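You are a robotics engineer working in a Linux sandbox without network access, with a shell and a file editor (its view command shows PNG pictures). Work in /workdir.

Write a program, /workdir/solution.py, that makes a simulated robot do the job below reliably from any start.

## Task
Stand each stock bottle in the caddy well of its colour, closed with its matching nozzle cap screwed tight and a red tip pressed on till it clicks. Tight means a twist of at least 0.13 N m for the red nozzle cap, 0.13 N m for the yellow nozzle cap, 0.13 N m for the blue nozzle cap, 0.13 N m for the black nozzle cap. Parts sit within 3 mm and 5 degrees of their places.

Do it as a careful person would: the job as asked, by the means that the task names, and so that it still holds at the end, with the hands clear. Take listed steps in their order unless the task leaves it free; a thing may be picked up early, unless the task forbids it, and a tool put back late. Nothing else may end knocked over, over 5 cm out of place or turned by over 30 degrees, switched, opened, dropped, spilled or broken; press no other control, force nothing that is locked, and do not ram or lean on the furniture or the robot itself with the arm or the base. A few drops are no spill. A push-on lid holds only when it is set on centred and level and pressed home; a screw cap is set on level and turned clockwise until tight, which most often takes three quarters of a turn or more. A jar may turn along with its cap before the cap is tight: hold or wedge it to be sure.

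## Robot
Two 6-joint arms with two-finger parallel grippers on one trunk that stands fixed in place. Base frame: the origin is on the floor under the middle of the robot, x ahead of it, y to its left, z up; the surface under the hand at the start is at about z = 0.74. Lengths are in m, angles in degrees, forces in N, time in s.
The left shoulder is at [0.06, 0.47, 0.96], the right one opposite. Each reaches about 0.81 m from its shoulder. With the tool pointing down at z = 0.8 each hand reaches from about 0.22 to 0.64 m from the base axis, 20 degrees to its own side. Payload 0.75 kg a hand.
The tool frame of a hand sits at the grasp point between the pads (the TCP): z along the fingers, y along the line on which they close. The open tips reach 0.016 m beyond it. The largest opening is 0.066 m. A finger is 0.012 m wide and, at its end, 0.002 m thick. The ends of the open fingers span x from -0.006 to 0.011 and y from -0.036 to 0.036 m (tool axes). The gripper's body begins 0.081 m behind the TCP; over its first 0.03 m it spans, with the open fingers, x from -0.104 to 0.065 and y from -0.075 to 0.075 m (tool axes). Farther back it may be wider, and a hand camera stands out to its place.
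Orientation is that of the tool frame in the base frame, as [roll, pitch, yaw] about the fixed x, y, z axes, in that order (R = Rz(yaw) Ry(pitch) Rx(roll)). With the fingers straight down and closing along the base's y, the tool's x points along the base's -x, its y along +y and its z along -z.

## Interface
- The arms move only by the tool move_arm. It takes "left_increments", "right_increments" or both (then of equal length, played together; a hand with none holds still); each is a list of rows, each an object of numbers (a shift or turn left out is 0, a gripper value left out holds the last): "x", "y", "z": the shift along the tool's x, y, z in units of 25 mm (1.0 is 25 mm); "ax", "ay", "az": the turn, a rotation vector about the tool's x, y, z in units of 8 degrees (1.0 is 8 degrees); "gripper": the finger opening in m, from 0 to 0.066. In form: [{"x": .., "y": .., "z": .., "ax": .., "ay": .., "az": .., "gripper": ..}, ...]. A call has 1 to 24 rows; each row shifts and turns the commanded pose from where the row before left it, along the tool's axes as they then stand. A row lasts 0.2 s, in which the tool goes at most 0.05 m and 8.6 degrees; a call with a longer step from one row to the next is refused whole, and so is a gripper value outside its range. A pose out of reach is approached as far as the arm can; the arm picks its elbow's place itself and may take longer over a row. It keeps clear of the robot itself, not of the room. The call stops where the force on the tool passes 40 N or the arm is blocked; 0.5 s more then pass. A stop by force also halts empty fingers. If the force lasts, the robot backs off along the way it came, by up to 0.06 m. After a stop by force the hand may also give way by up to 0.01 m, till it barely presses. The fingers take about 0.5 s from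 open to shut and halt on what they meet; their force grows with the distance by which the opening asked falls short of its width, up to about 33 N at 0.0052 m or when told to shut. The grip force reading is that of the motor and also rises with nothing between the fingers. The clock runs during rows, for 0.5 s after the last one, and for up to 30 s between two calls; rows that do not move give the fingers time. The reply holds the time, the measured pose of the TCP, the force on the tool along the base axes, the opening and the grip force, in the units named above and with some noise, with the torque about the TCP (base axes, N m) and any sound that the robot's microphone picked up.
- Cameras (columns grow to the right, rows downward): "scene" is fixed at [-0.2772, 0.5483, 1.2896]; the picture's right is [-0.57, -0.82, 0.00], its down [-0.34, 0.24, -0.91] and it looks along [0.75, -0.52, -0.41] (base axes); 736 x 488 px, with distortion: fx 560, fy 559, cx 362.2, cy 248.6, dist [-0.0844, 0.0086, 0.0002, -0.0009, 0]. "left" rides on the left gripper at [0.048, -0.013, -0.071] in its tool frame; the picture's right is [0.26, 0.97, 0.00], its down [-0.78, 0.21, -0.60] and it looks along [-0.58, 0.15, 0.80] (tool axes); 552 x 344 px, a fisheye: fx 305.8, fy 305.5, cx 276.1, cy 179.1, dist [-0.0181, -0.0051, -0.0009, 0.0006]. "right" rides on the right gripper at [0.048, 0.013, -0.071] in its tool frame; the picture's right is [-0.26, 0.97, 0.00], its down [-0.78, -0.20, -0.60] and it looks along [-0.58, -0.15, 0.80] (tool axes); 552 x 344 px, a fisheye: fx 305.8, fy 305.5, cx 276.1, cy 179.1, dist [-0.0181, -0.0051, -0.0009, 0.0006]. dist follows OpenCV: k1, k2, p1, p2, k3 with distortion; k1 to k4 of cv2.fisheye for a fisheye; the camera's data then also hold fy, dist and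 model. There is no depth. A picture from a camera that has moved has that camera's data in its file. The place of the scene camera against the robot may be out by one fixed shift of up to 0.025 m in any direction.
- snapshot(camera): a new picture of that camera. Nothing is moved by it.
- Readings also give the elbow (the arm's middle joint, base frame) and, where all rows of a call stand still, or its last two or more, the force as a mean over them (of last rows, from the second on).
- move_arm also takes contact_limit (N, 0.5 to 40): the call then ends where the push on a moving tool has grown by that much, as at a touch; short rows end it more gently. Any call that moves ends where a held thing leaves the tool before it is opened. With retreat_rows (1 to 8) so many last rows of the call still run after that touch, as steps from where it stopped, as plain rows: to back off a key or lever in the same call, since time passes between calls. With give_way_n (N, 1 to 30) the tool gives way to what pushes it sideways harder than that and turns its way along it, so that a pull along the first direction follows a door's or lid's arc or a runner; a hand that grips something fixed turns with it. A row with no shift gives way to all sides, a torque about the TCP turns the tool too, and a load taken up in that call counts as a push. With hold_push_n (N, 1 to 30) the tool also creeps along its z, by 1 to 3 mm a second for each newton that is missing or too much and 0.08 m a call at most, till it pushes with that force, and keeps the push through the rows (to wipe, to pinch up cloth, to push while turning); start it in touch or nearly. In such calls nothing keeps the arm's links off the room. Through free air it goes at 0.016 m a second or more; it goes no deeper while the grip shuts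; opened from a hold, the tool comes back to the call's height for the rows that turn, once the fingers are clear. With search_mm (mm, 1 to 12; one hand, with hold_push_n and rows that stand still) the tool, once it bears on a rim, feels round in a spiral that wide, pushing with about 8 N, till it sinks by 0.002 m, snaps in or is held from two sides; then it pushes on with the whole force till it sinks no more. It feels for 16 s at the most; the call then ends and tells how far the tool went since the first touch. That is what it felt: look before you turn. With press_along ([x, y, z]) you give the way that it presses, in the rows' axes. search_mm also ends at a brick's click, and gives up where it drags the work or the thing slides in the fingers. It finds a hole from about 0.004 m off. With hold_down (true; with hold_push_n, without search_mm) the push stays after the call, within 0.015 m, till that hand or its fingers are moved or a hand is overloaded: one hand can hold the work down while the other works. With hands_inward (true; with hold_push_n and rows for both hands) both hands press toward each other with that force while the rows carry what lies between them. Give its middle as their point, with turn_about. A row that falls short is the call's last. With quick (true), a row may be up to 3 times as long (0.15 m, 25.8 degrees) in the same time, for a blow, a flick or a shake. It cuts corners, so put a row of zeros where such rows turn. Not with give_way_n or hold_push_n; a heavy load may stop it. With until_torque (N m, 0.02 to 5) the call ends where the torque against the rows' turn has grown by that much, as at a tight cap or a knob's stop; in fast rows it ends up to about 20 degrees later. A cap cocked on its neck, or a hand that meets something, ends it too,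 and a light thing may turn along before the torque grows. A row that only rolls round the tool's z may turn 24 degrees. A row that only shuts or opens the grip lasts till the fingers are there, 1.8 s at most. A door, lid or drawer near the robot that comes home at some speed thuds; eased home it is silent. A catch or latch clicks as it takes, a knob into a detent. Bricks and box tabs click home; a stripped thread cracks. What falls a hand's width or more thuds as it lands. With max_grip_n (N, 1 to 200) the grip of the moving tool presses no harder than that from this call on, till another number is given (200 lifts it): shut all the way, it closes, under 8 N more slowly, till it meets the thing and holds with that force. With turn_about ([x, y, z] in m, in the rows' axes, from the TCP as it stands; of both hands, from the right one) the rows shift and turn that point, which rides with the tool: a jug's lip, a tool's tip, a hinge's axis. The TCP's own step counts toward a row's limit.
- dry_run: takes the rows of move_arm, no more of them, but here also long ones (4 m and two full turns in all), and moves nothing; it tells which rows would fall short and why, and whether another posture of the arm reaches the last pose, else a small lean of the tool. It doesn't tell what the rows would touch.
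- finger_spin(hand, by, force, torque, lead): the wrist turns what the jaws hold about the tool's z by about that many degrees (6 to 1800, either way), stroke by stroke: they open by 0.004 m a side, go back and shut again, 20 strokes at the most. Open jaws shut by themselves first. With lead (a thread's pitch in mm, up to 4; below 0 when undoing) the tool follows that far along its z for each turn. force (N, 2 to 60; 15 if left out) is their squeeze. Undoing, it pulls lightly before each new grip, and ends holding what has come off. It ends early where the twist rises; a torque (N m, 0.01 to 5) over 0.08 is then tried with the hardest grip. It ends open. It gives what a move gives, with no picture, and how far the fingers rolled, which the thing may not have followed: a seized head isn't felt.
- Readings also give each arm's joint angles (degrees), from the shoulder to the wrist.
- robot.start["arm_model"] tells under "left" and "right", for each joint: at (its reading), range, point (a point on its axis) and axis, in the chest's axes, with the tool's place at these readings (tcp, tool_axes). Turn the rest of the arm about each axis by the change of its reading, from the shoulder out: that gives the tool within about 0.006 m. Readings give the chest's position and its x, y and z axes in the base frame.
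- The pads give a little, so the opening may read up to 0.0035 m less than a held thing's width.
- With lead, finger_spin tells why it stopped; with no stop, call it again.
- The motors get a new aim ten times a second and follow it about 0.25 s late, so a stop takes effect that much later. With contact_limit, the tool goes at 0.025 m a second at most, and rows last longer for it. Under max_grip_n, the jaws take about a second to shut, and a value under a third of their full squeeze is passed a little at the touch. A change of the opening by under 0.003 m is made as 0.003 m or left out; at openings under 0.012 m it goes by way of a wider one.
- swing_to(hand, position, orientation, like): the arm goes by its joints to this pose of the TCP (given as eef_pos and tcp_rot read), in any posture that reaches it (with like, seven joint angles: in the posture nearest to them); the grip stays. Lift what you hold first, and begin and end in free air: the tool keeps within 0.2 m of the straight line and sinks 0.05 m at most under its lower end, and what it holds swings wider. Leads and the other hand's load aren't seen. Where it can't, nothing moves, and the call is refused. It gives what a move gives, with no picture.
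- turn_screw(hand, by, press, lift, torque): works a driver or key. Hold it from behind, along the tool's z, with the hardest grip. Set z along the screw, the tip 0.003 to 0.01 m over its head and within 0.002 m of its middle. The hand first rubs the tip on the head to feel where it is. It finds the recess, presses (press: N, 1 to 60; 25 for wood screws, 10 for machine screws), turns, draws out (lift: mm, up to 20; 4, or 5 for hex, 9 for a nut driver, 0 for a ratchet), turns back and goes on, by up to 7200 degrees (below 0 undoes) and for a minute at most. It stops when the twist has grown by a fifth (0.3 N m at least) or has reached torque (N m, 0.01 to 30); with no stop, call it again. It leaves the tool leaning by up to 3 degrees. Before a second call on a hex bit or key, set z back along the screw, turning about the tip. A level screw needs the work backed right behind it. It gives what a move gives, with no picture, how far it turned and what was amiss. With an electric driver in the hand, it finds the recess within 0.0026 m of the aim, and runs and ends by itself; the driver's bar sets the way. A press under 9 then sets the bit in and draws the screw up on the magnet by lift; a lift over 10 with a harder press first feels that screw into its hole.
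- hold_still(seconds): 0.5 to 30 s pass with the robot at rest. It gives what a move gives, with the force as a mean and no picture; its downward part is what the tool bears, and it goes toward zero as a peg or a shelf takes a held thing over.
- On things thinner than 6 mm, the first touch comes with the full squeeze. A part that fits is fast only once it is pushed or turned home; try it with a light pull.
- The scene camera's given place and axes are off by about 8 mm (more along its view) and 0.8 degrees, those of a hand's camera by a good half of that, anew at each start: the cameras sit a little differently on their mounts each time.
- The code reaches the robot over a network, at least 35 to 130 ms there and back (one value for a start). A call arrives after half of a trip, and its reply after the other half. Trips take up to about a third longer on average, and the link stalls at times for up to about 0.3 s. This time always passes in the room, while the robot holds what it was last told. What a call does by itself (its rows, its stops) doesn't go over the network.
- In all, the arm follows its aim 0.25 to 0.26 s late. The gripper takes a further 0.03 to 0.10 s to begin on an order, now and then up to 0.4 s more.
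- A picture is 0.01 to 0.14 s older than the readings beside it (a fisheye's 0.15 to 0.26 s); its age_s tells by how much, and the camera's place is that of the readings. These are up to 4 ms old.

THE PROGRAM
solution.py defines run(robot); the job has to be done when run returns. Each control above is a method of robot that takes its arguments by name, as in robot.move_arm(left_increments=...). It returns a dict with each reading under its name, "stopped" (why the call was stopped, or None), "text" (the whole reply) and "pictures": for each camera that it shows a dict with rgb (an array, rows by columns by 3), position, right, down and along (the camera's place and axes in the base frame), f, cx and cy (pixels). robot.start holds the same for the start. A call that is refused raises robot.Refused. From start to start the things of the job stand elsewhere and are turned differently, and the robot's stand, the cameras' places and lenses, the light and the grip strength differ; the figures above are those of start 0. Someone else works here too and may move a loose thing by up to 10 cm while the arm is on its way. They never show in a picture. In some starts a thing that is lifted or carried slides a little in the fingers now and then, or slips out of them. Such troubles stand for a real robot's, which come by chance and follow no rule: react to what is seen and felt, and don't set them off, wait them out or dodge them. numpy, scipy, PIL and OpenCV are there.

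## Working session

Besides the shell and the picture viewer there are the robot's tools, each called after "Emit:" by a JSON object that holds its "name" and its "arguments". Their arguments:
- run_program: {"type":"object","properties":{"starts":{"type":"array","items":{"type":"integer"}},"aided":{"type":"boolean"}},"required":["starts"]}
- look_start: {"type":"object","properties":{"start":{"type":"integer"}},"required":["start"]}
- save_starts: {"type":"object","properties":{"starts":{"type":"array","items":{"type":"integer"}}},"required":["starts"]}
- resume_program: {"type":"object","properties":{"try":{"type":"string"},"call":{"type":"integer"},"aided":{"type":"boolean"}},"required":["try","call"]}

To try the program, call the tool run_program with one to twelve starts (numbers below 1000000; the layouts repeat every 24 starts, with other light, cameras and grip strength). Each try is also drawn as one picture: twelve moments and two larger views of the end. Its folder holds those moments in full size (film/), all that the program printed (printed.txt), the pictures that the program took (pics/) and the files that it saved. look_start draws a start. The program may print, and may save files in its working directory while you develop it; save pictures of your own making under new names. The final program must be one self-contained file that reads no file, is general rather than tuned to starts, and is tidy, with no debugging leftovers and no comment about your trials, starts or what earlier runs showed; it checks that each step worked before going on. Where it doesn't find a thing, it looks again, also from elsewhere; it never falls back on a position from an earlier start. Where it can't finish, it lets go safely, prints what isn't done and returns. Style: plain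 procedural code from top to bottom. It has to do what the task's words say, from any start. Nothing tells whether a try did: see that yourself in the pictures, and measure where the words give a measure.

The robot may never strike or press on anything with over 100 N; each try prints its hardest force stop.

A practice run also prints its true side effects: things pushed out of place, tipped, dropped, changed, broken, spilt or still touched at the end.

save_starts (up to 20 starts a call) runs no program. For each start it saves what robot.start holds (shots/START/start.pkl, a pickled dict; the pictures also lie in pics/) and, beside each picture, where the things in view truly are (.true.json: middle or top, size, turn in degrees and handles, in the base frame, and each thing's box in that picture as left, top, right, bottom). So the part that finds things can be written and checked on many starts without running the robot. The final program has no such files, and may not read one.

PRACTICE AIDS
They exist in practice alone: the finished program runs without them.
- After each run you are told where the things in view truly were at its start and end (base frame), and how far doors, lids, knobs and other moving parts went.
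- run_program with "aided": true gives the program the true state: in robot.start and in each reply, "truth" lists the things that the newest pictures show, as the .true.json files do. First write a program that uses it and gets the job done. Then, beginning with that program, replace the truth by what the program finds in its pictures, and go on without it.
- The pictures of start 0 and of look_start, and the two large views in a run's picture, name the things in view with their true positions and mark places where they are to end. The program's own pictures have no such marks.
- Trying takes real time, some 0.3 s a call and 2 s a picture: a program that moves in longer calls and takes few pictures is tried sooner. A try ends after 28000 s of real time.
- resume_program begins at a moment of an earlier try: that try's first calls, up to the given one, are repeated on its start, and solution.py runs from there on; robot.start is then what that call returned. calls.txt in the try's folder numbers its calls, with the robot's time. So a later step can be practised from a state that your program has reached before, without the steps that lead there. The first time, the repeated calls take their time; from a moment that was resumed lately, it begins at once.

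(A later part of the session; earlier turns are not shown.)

```bash
cd /workdir && cat src/i_job.py
```

```text
# ---------------------------------------------------------------- the job

# Heights of a part over its seat: where it is lined up, where it meets the rim, under which it is past the rim, and down to which it feels.
HOVER = {"bottle": WELL_DEPTH + 0.02, "cap": 0.025, "tip": 0.024}
RIM = {"bottle": WELL_DEPTH, "cap": 0.0055, "tip": 0.0135}
PAST_RIM = {"bottle": WELL_DEPTH - 0.006, "cap": 0.0021, "tip": 0.009}
PROBE = {"bottle": WELL_DEPTH - 0.012, "cap": 0.0, "tip": 0.004}
# The twist as read, which holds the wrist's friction besides the 0.13 N m that are asked for.
TIGHT = 0.24
FIRST_SPIN, LAST_SPIN = -160, 155
HOLDS = np.array([(height, angle, 0, 0.004, 0.065, 0) for height, angle in ((0.07, -80), (0.08, -80), (0.075, -70), (0.09, -85), (0.07, 80), (0.08, 80))])


def seat(kind, bottle):
    """Place, axis and way in of a cap or tip on a bottle, or of the bottle in its well."""
    p, axis = well_floor(bottle["colour"]) if kind == "bottle" else (along_axis(bottle, CAP_SET if kind == "cap" else CAP_TIGHT + TIP_HOME), EZ)
    return p, axis, HOVER[kind] * axis


def aim(hand, bottle):
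    """Carries the held part over its seat and lines it up by both cameras. Gives the tool's pose at the seat."""
    part = arms[hand]["held"]
    shots = carry_over(hand, *seat(part["kind"], bottle), family(bottle))
    if part is bottle:
        line_up_with_well(hand, shots)
    else:
        base, height = family(bottle)[-1], CAP_TIGHT * len(bottle["riders"])
        if not line_up(hand, base, shots):
            lose(bottle, "is not where it was")
        put(bottle, along_axis(base, -height), base["axis"])
    return pose_for(hand, *seat(part["kind"], bottle)[:2])


def enter(hand, bottle):
    """Lowers the held part past the rim of its seat; where it meets the rim, it tries the opposite side. Gives the tool's pose at the seat."""
    kind = arms[hand]["held"]["kind"]
    axis, rim, probe = seat(kind, bottle)[1], RIM[kind], PROBE[kind]
    depths, forces = [*np.linspace(rim + 0.002, probe, 6), probe], (2, 5, 5) if kind == "cap" else ()
    for radius in (0.0015, 0.003):
        p, R = aim(hand, bottle)
        shifts = [np.zeros(3), *radius * ring_directions(6)]
        for leeway in 0.0002 * np.arange(len(shifts)):
            shift = shifts.pop(0)
            come_near(hand, p + shift, R, (rim + 0.004) * axis)
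            if bear_down(hand, p + shift, R, axis, depths, forces) < PAST_RIM[kind] + leeway:
                return p + shift, R
            landed = tool_pose(hand)[0] - p
            shifts.sort(key=landed.dot)
        glide(hand, p + HOVER[kind] * axis, R, 0.3)
    raise RuntimeError(f"the {name(arms[hand]['held'])} does not go into its place")


def screwing_pose(cap_base, spin):
    """The right hand's pose on a cap, with its last joint at spin degrees."""
    heading = np.arctan2(*(cap_base - arms["right"]["base"])[1::-1]) / DEG
    return cap_base + 0.018 * EZ, tool_axes(heading, 0, spin)


def stands(bottle):
    return bottle["axis"][2] > 0.999 and abs(bottle["p"][2] - ground(bottle["p"])) < 0.004


def working_cost(bottle):
    """How hard it is to hold a bottle with the left hand where it stands while the right one turns its cap."""
    q = inverse(arms["right"]["base"], *screwing_pose(along_axis(bottle, CAP_SET + 0.04), 0))
    cost = 2 * posture_cost(q) if stands(bottle) and np.isfinite(q).all() else np.inf
    return cost + plan_grasp(bottle, ["left"], rows=HOLDS)["cost"] if np.isfinite(cost) else np.inf


def plan_station(bottle):
    """The cost and the place of the best spot to bring a bottle to for its cap."""
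    spots, plans = free_spots(bottle, RADIUS["bottle"])[:120], []
    costs = np.array([working_cost(dict(bottle, p=spot, axis=EZ)) for spot in spots]) + 0.01 * np.arange(len(spots))
    while np.isfinite(costs).any() and len(plans) < 4 and not any(cost < 2 * EASY for cost, _ in plans):
        spot = spots[costs.argmin()]
        plans.append((costs.min() + plan_grasp(bottle, HANDS, (spot, EZ, 0.03 * EZ))["cost"], spot))
        costs[norm(spots - spot) < 0.05] = np.inf
    return min(plans, key=lambda entry: entry[0], default=(np.inf, None))


def bring_to_station(bottle):
    spot = plan_station(bottle)[1]
    require(spot is not None, f"there is no room for the {name(bottle)} between the hands")
    make_ready(bottle, HANDS, (spot, EZ, 0.03 * EZ))
    set_down(pick_up(bottle, HANDS, (spot, EZ, 0.03 * EZ)), spot, EZ)


def set_cap_on(bottle, cap):
    make_ready(cap, HANDS, seat("cap", bottle))
    hand = pick_up(cap, HANDS, seat("cap", bottle))
    enter(hand, bottle)
    let_go(hand)
    put(cap, along_axis(bottle, CAP_SET), EZ)
    cap["turned"] = 0


def spin_read():
    return joints("right")[5] / DEG


def twist():
    return np.mean([wait(0.5)["right_torque"][2] for _ in range(3)])


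def take_cap(cap):
    """Winds the open right hand back and shuts it on the cap, pressing down."""
    p, R = screwing_pose(cap["p"], FIRST_SPIN)
    follow("right", paced("right", np.linspace(joints("right"), inverse(arms["right"]["base"], p + 0.008 * EZ, R), 30), 1))
    glide("right", p, R, 0.2)
    settle("right", p, R)
    set_fingers("right", 0)
    require(abs(arms["right"]["width"] - 2 * RADIUS["cap"]) < 0.004, f"the fingers have missed the {name(cap)}")
    bear_down("right", p, R, EZ, (), (2.5, 5))


def spin_cap(cap, by, force, **options):
    """Turns the right hand on the cap by so many degrees, following the thread."""
    first = spin_read()
    turns = np.linspace(0, by, int(abs(by) / 8) + 2)[1:]
    press("right", [(*screwing_pose(cap["p"] - EZ * PITCH * angle / 360, first + angle), -force * EZ) for angle in turns], **options)
    cap["p"] = cap["p"] - EZ * PITCH * (spin_read() - first) / 360
    cap["turned"] += spin_read() - first


def stroke(cap):
    """Turns the cap as far as the wrist goes, or until the twist stays high. Tells whether it is tight."""
    for _ in range(8):
        if spin_read() < LAST_SPIN - 10:
            spin_cap(cap, min(110, LAST_SPIN - spin_read()), 5, until_torque=0.2)
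            if job["reply"]["stopped"] or job["reply"]["right_torque"][2] > 0.17:
                for _ in range(4):
                    spin_cap(cap, min(4.5, LAST_SPIN + 10 - spin_read()), 2)
                    if twist() > TIGHT:
                        return True
    return False


def screw_tight(cap):
    p, R = screwing_pose(cap["p"], FIRST_SPIN)
    set_fingers("right", 0.054)
    travel("right", inverse(arms["right"]["base"], p + 0.04 * EZ, R))
    seen = refit(cap, [look("right")])
    if seen["match"] < 0.4:
        lose(cap, "does not sit on the neck")
    cap["p"] = np.r_[seen["p"][:2], cap["p"][2]]
    for _ in range(4):
        take_cap(cap)
        tight = stroke(cap)
        cocked = tight and cap["turned"] < 200 and cap["troubles"] < 2
        if cocked:
            spin_cap(cap, max(FIRST_SPIN - 8 - spin_read(), -cap["turned"] - 8), 0)
        if tight:
            let_go("right", 0.054)
            require(not cocked, f"the {name(cap)} has jammed on the neck")
            return
        ease("right")
        set_fingers("right", 0.054)
    raise RuntimeError(f"the {name(cap)} turns without getting tight")


def sits_on(cap, bottle):
    offset = cap["p"] - bottle["p"]
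    return norm(offset[:2]) < 0.005 and 0.148 < offset[2] < 0.16 and angle_between(cap["axis"], bottle["axis"]) < 7 * DEG


def close_bottle(bottle):
    """Sets the cap on, and screws it tight while the left hand holds the bottle."""
    cap = parts[bottle["number"] + len(COLOURS)]
    require(known(cap) or seek(cap), f"the {name(cap)} is nowhere to be seen")
    if not sits_on(cap, bottle):
        if working_cost(bottle) > EASY:
            bring_to_station(bottle)
        set_cap_on(bottle, cap)
    grasp(bottle, ["left"], rows=HOLDS)
    put(cap, np.r_[along_axis(bottle, CAP_SET)[:2], cap["p"][2]], EZ)
    job["handled"] = cap
    screw_tight(cap)
    bottle["riders"] = [(cap, CAP_TIGHT)]
    let_go("left")
    put(bottle, np.r_[bottle["p"][:2], ground(bottle["p"])], EZ)


def distance_to_wells(part):
    return min(norm((well_floor(colour)[0] - middle(part))[:2]) for colour in COLOURS)


def choose_tip(goal):
    """Of the tips that are easy to take, the one that the filled wells would hem in most; else the least hard one."""
    tips = loose_parts("tip")
    require(any(map(known, tips)) or seek(tips[0]), "no tip is to be seen")
    tips = [tip for tip in tips if known(tip)]
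    costs = [min(plan_grasp(tip, HANDS, goal)["cost"], 2 * EASY + plan_grasp(tip, HANDS)["cost"]) for tip in tips]
    return tips[np.argmin([max(cost, EASY) + 40 * min(distance_to_wells(tip), 0.15) + 5 * tip["troubles"] for tip, cost in zip(tips, costs)])]


def clicked():
    return "snap" in job["heard"] or "click" in job["heard"]


def press_home(hand, bottle, forces):
    """Sets the held tip over the nozzle and presses harder until it clicks; else lifts it off again. Tells whether it has clicked."""
    job["heard"] = ""
    p, R = enter(hand, bottle)
    for force in forces:
        if not clicked():
            bear_down(hand, p, R, EZ, (), (force - 3, force, force))
    ease(hand)
    if not clicked():
        glide(hand, p + HOVER["tip"] * EZ, R, 0.3)
    return clicked()


def press_tip_on(bottle):
    if working_cost(bottle) == np.inf:
        bring_to_station(bottle)
    tip = choose_tip(seat("tip", bottle))
    make_ready(tip, HANDS, seat("tip", bottle))
    hand = pick_up(tip, HANDS, seat("tip", bottle))
    require(press_home(hand, bottle, (6, 11, 16)) or press_home(hand, bottle, (6, 11, 16, 22)), "the tip has not clicked")
    family(bottle)[1]["riders"] = [(tip, TIP_HOME)]
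    let_go(hand)
    put(bottle, np.r_[bottle["p"][:2], ground(bottle["p"])], EZ)


def near_well(bottle):
    """The loose caps and tips that the bottle may stand in the way of once it is in its well."""
    floor = well_floor(bottle["colour"])[0]
    return [part for part in loose_parts("cap", "tip") if known(part) and norm((middle(part) - floor)[:2]) < 0.15]


def clear_round_well(bottle):
    """Moves away the small parts that could not be taken any more once the bottle stands in its well."""
    for part in near_well(bottle):
        place = bottle["p"], bottle["axis"]
        put(bottle, *well_floor(bottle["colour"]))
        cost = plan_grasp(part, HANDS)["cost"]
        put(bottle, *place)
        if cost > EASY:
            lay_handier(part, HANDS, None, cost - 2)


def in_well(bottle):
    floor, axis = well_floor(bottle["colour"])
    return norm(bottle["p"] - floor) < 0.004 and angle_between(bottle["axis"], axis) < 5 * DEG


def stand_in_well(bottle):
    clear_round_well(bottle)
    make_ready(bottle, HANDS, seat("bottle", bottle))
    hand = pick_up(bottle, HANDS, seat("bottle", bottle))
    p, R = enter(hand, bottle)
    floor, axis = well_floor(bottle["colour"])
    arms[hand]["lifted"] = False
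    height = bear_down(hand, p, R, axis, np.linspace(WELL_DEPTH - 0.013, 0, 7), (2, 4, 4))
    let_go(hand)
    put(bottle, floor, axis)
    if height > 0.008:
        lose(bottle, "does not reach the floor of its well")


def next_bottle(bottles):
    """A bottle that is begun, else the easiest to fetch; later come those that gave trouble, and those whose well is by a part that is hemmed in."""
    costs = [0 if bottle["riders"] or working_cost(bottle) < EASY else min(plan_station(bottle)[0], 300) for bottle in bottles]
    for k, bottle in enumerate(bottles):
        floor = well_floor(bottle["colour"])[0]
        hemmed_in = [part for part in near_well(bottle) if not bottle["riders"] and plan_grasp(part, HANDS)["cost"] == np.inf]
        costs[k] += 400 * (bottle["troubles"] // 4) + sum(100 - 400 * norm((middle(part) - floor)[:2]) for part in hemmed_in)
    return bottles[np.argmin(costs)]


def finish(bottle):
    if not bottle["riders"]:
        close_bottle(bottle)
    if len(family(bottle)) < 3:
        press_tip_on(bottle)
    if not in_well(bottle):
        stand_in_well(bottle)
    bottle["done"] = True


def find_bottles():
    for bottle in loose_parts("bottle"):
        if not known(bottle) and bottle["number"] not in job["gone"] and not seek(bottle):
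            job["gone"].append(bottle["number"])


def withdraw(hand):
    lift_clear(hand)
    park(hand)


def free_hands():
    """Lets go of what stands by itself, puts down what is in the air, and withdraws both hands."""
    for hand in HANDS[::-1]:
        arm = arms[hand]
        if not arm["lifted"]:
            if arm["held"] or job["reply"][hand + "_gripper_force"] > 5:
                let_go(hand, np.clip(arm["width"] + 0.012, arm["opening"], OPEN))
            withdraw(hand)
    for hand in HANDS:
        arm = arms[hand]
        if arm["lifted"]:
            arm["tries"] += 1
            if arm["tries"] < 4:
                find_bottles()
                park(other_hand(hand))
                lay_aside(hand)
            else:
                arm["lifted"] = False
                touch_down(hand, 0.3)
                let_go(hand)
            withdraw(hand)


def get_bearings():
    """Surveys the table, from other places too if need be, until the arms agree on where caddy and board are."""
    shots = []
    for shift in (0.0, 0.03, -0.02):
        world.clear()
        shots += survey(SURVEY, shift)
        if calibrate(shots):
            return shots
    raise RuntimeError("caddy and board are not found")


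def undisturbed():
    """Whether a glance by each hand shows every part in its place."""
    shots = [prepare(shot) for shot in survey(SURVEY[3:4])]
    return not any(absent(thing, shots) for thing in things)


def work(shots):
    """Finishes bottle after bottle. Looks over the whole table after any trouble and at the end."""
    for _ in range(40):
        bottle = job["handled"] = None
        try:
            if shots is None:
                free_hands()
                shots = [prepare(shot) for shot in survey(SURVEY)]
                find_caddy(shots)
                check_done(shots)
            if shots:
                take_stock(shots)
            find_bottles()
            left = [part for part in loose_parts("bottle") if known(part) and not part["done"] and part["troubles"] < 10]
            if not left:
                return
            bottle = next_bottle(left)
            finish(bottle)
            free_hands()
            shots = [] if len(left) > 1 and undisturbed() else None
        except (RuntimeError, ValueError, job["robot"].Refused) as trouble:
            print(f"Trouble: {trouble}.")
            shots = None
            for part in parts:
                part["troubles"] += part is bottle or part is job["handled"]


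def run(robot):
    job.update(robot=robot, gone=[])
    take_in(robot.start)
    try:
        work(get_bearings())
        free_hands()
    except (RuntimeError, ValueError, robot.Refused) as trouble:
        print(f"Given up: {trouble}.")
    for bottle in loose_parts("bottle"):
        if not bottle["done"]:
            print(f"Not done: the {name(bottle)}.")
```

```bash
cd /workdir && cat src/h_handle.py
```

```text
# ---------------------------------------------------------------- picking up and setting down

EASY = 9.0
# The openings that are read when a part is well between the fingers.
GRIPPED = {"bottle": (0.0472, 0.0529), "cap": (0.0345, 0.0392), "tip": (0.01055, 0.0131)}


def grasp(thing, hands, goal=None, rows=None):
    """Shuts the fingers of the best hand on a part, after a look from close by. Gives the hand."""
    job["handled"] = thing
    for _ in range(3):
        plan = plan_grasp(thing, hands, goal, rows)
        require(np.isfinite(plan["cost"]), f"there is no way to take the {name(thing)}")
        hand, p, R = plan["hand"], plan["p"], plan["R"]
        park(other_hand(hand))
        set_fingers(hand, plan["opening"])
        travel(hand, inverse(arms[hand]["base"], p - BACK_OFF * R[:, 2], R))
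        before = dict(thing)
        confirm(thing, [look(hand)])
        if norm(middle(thing) - middle(before)) < 0.005 and angle_between(thing["axis"], before["axis"]) < 10 * DEG:
            break
    change = turn_onto(before["axis"], thing["axis"])
    p, R = thing["p"] + change @ (p - before["p"]), change @ R
    short = p - (0.016 + RADIUS[thing["kind"]] - plan["depth"]) * R[:, 2]
    glide(hand, short, R)
    settle(hand, short, R, 0.0014)
    require(not glide(hand, p, R, 0.2)["stopped"], f"the fingers meet something at the {name(thing)}")
    settle(hand, p, R, 0.0008 + 0.02 * RADIUS[thing["kind"]])
    shut_on(hand, thing, plan["opening"])
    return hand


def shut_on(hand, thing, opening):
    arm, (narrowest, widest) = arms[hand], GRIPPED[thing["kind"]]
    set_fingers(hand, 0)
    if not narrowest - 0.0003 * min(thing["troubles"], 2) < arm["width"] < widest:
        let_go(hand, opening)
        raise RuntimeError(f"the fingers have missed the {name(thing)}")
    p, R = tool_pose(hand)
    grip = (thing["p"] - p) @ R * [1, 0, 1] + 0.0003 * EY, unit(thing["axis"] @ R * [1, 0, 1])
    arm.update(held=thing, grip=grip, opening=opening, lifted=False)
    put(thing, p + R @ grip[0], R @ grip[1])


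def let_go(hand, opening=None):
    """Opens the fingers and draws them back."""
    arms[hand].update(held=None, lifted=False)
    ease(hand)
    p, R = tool_pose(hand)
    set_fingers(hand, opening or arms[hand]["opening"])
    back = inverse(arms[hand]["base"], p + 0.002 * EZ - np.linspace(0, BACK_OFF, 10)[:, None] * R[:, 2], R, joints(hand))
    back = back[np.isfinite(back).all(1)]
    if len(back):
        follow(hand, paced(hand, back, 0.3))


def pick_up(thing, hands, goal):
    """Takes a part and lifts it; sets it back if the fingers close further as it rises. Gives the hand."""
    hand = grasp(thing, hands, goal)
    (p, R), width = tool_pose(hand), arms[hand]["width"]
    arms[hand].update(lifted=True, tries=0)
    glide(hand, p + LIFT * EZ, R, 0.3)
    if arms[hand]["width"] < width - 0.001:
        arms[hand]["lifted"] = False
        touch_down(hand, LIFT)
        lose(thing, "is slipping out of the fingers")
    return hand


def plan_carry(hand, p, axis, rise):
    """The cost of bringing the held part to a place, if need be a little short of it, and the joint angles at the way in."""
    arm = arms[hand]
    for spare in (0.0, 0.1, 0.25):
        cost, at, R = rate_grips(hand, arm["held"], [arm["grip"]], arm["opening"], p + spare * rise, axis, (1 - spare) * rise, family(arm["held"]))
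        if np.isfinite(cost[0]):
            break
    return cost[0] + 30 * spare, inverse(arm["base"], at[0] + (1 - spare) * rise, R[0])


def carry_over(hand, p, axis, rise, below=()):
    """Brings the held part to the beginning of its way in and measures its seat in the fingers there. Gives the shots of both hands."""
    thing = arms[hand]["held"]
    for _ in range(3):
        cost, q = plan_carry(hand, p, axis, rise)
        require(np.isfinite(cost), f"there is no way to put the {name(thing)} in its place")
        travel(hand, q)
        shots = [uncovering_shot(hand, look(hand)) if below else look(hand)]
        shots += side_shots(hand, (p + rise + thing["p"]) / 2, [*below, *family(thing)])
        if not has_slid(hand, shots):
            check_grip(hand, shots[:1])
            break
    return shots


def pose_for(hand, p, axis):
    """The tool pose next to the present one that has the held part at p and axis."""
    grip, R = arms[hand]["grip"], tool_pose(hand)[1]
    R = turn_onto(R @ grip[1], axis) @ R
    return p - R @ grip[0], R


def come_near(hand, p, R, way):
    """Comes to rest exactly at the distance way before a pose, moving along it last."""
    glide(hand, p + way + 0.005 * unit(way), R, 0.4)
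    glide(hand, p + way, R, 0.2)
    settle(hand, p + way, R)


def bear_down(hand, p, R, axis, depths, forces):
    """Goes down along an axis through these heights over the pose, then presses there with these forces. Gives the height reached."""
    press(hand, [(p + depth * axis, R, 0 * axis) for depth in depths] + [(p, R, -force * axis) for force in forces])
    return (tool_pose(hand)[0] - p) @ axis


def touch_down(hand, farthest):
    """Lowers the hand in small steps until what it holds bears on something."""
    R = tool_pose(hand)[1]
    for _ in range(int(farthest / 0.006)):
        if bear_down(hand, tool_pose(hand)[0] - 0.006 * EZ, R, EZ, (0.003, 0), ()) > 0.004:
            return


def set_down(hand, p, axis):
    """Leaves the held part at a place; measures it once more if it does not meet the ground at the expected height."""
    thing = arms[hand]["held"]
    for last_try in (False, True):
        carry_over(hand, p, axis, 0.03 * EZ)
        at, R = pose_for(hand, p, axis)
        come_near(hand, at, R, 0.005 * EZ)
        height = bear_down(hand, at, R, EZ, (0.003, 0.001), (1, 2.5, 2.5) if thing["kind"] == "bottle" else (0, 0.5))
        if abs(height) < 0.005 or last_try:
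            break
        glide(hand, at + 0.03 * EZ, R, 0.3)
    let_go(hand)
    put(thing, p, axis)


def free_spots(thing, radius):
    """Level places with that much room round them and none of the parts but this one; the roomiest in the middle first, or on its side if it needs much."""
    spots = table_grid(0.015, 0).reshape(-1, 3)
    spots[:, 2] = ground(spots)
    spots = spots[(np.abs(beyond_edge("board", BOARD_HALF, spots)) > radius + 0.004) & (spots[:, 0] > world["board"][0][0] - 0.18 + radius)]
    room = gaps(spots[:, None] + 0.02 * EZ, radius, family(thing), floor=False).min(1)
    handy = [0.34, -0.06, TABLE_Z] if radius < 0.05 else [0.42, np.sign(thing["p"][1]) * 0.35, TABLE_Z]
    cost = 3 * norm(spots - handy) - 8 * np.minimum(room, 0.06)
    return spots[room > 0.012][np.argsort(cost[room > 0.012])]


def resting_poses(thing, tilts=None):
    """Places and axes in which a part could be left, the handiest first; a tip lies and the others stand, unless tilts are given."""
    kind, poses = thing["kind"], []
    tilts = np.array(tilts or [93 * (kind == "tip")]) * DEG
    axes = np.vstack([np.sin(tilt) * ring_directions(8 if np.sin(tilt) > 0.1 else 1) + np.cos(tilt) * EZ for tilt in tilts])
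    spots = free_spots(thing, RADIUS[kind] + 0.001 + 0.4 * length(thing) * np.sin(tilts).max())
    while len(spots) and len(poses) < 32:
        poses += [(spots[0] + resting_height(kind, axis) * EZ - axis * BODY[kind] / 2, axis) for axis in axes]
        spots = spots[norm(spots - spots[0]) > 0.05]
    return poses


def lay_aside(hand):
    """Puts a part that is in the air down at a free place, if need be in a way that it will topple from."""
    thing = arms[hand]["held"]
    for tilts in (None, (0, 45, 90, 135, 180)):
        poses = resting_poses(thing, tilts)
        costs = [plan_carry(hand, p, axis, 0.03 * EZ)[0] + 0.05 * rank for rank, (p, axis) in enumerate(poses)]
        if min(costs, default=np.inf) < 3 * EASY:
            break
    require(np.isfinite(costs).any(), f"there is no place to put the {name(thing)} down")
    set_down(hand, *poses[np.argmin(costs)])


def lay_handier(thing, hands, goal, limit):
    """Moves a part to where it can be taken for its goal at a cost under the limit. Tells whether there is such a place."""
    best = limit, None
    for p, axis in resting_poses(thing, [90] if thing["kind"] == "bottle" and thing["axis"][2] < 0.7 else None):
        cost = plan_grasp(dict(thing, p=p, axis=axis), hands, goal)["cost"]
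        if cost < best[0]:
            best = min(best, (max(cost, plan_grasp(thing, HANDS, (p, axis, 0.03 * EZ))["cost"]), (p, axis)), key=lambda entry: entry[0])
        if best[0] < EASY:
            break
    if best[1]:
        set_down(pick_up(thing, HANDS, (*best[1], 0.03 * EZ)), *best[1])
    return best[1] is not None


def make_ready(thing, hands, goal):
    """Lays a part anew if it is hard to take for its goal as it lies."""
    cost = plan_grasp(thing, hands, goal)["cost"]
    if cost > 1.5 * EASY:
        lay_handier(thing, hands, goal, cost - 3)
```

```bash
cd /workdir && cp -r src src_025 && cat src/[a-i]_*.py > solution.py && python3 -m py_compile solution.py && wc solution.py && grep -n "open(\|pickle\|truth\|print(" solution.py; head -30 solution.py
```

```text
  2184  13731 104989 solution.py
2168:            print(f"Trouble: {trouble}.")
2181:        print(f"Given up: {trouble}.")
2184:            print(f"Not done: the {name(bottle)}.")
import itertools

import cv2
import numpy as np
from scipy import ndimage
from scipy.spatial.transform import Rotation

DEG = np.pi / 180
EX, EY, EZ = np.eye(3)
HANDS = ("left", "right")
COLOURS = ("red", "yellow", "blue", "black")

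# The arms: shoulder, upper arm, forearm, wrist to TCP.
SHOULDER = {"left": np.array([0.06, 0.47, 0.96]), "right": np.array([0.06, -0.47, 0.96])}
UPPER_ARM = np.array([0.05955, 0.0, 0.3])
FOREARM = 0.3
HAND_LENGTH = 0.1997
JOINT_LOW = np.array([-120, -100, 22, -170, -101, -170]) * DEG
JOINT_HIGH = np.array([120, 69, 160, 170, 122, 170]) * DEG
COMPLIANCE = np.array([1.33, 0.216, 0.252, 5.5, 1.55, 5.5]) * DEG
DROOP = np.array([0.0, 0.163, 0.165, 1.4, 0.65, 1.4]) * DEG
STICTION = np.array([0.2, 0.09, 0.15, 0.05, 0.06, 0.22]) * DEG
STICTION_PER_SAG = np.array([0.0, 0.52, 0.33, 0.3, 0.15, 0.0])
OPEN = 0.066
# How far off the six joint readings, the shoulder's place and the shift and turn of the camera's mount may be.
ERROR_SPREAD = np.r_[np.array([0.8, 0.5, 0.5, 2.5, 1.5, 2.5]) * DEG, [0.002] * 3, 0.003, 0.003, 0.005, [0.4 * DEG] * 3]

# Cross sections of a finger: along the tool's x, outward from the gap, along the tool's z.
FINGER_END = np.array([[8.3, 0, 15.7], [8.3, 1.65, 15.7], [-1.6, 1.65, 15.7], [-1.6, 0, 15.7]]) / 1000
FINGER_ROOT = np.array([[22, 5.5, -40], [19.2, 26.7, -40], [-12.5, 26.7, -40], [-21.5, 5.5, -40]]) / 1000
```

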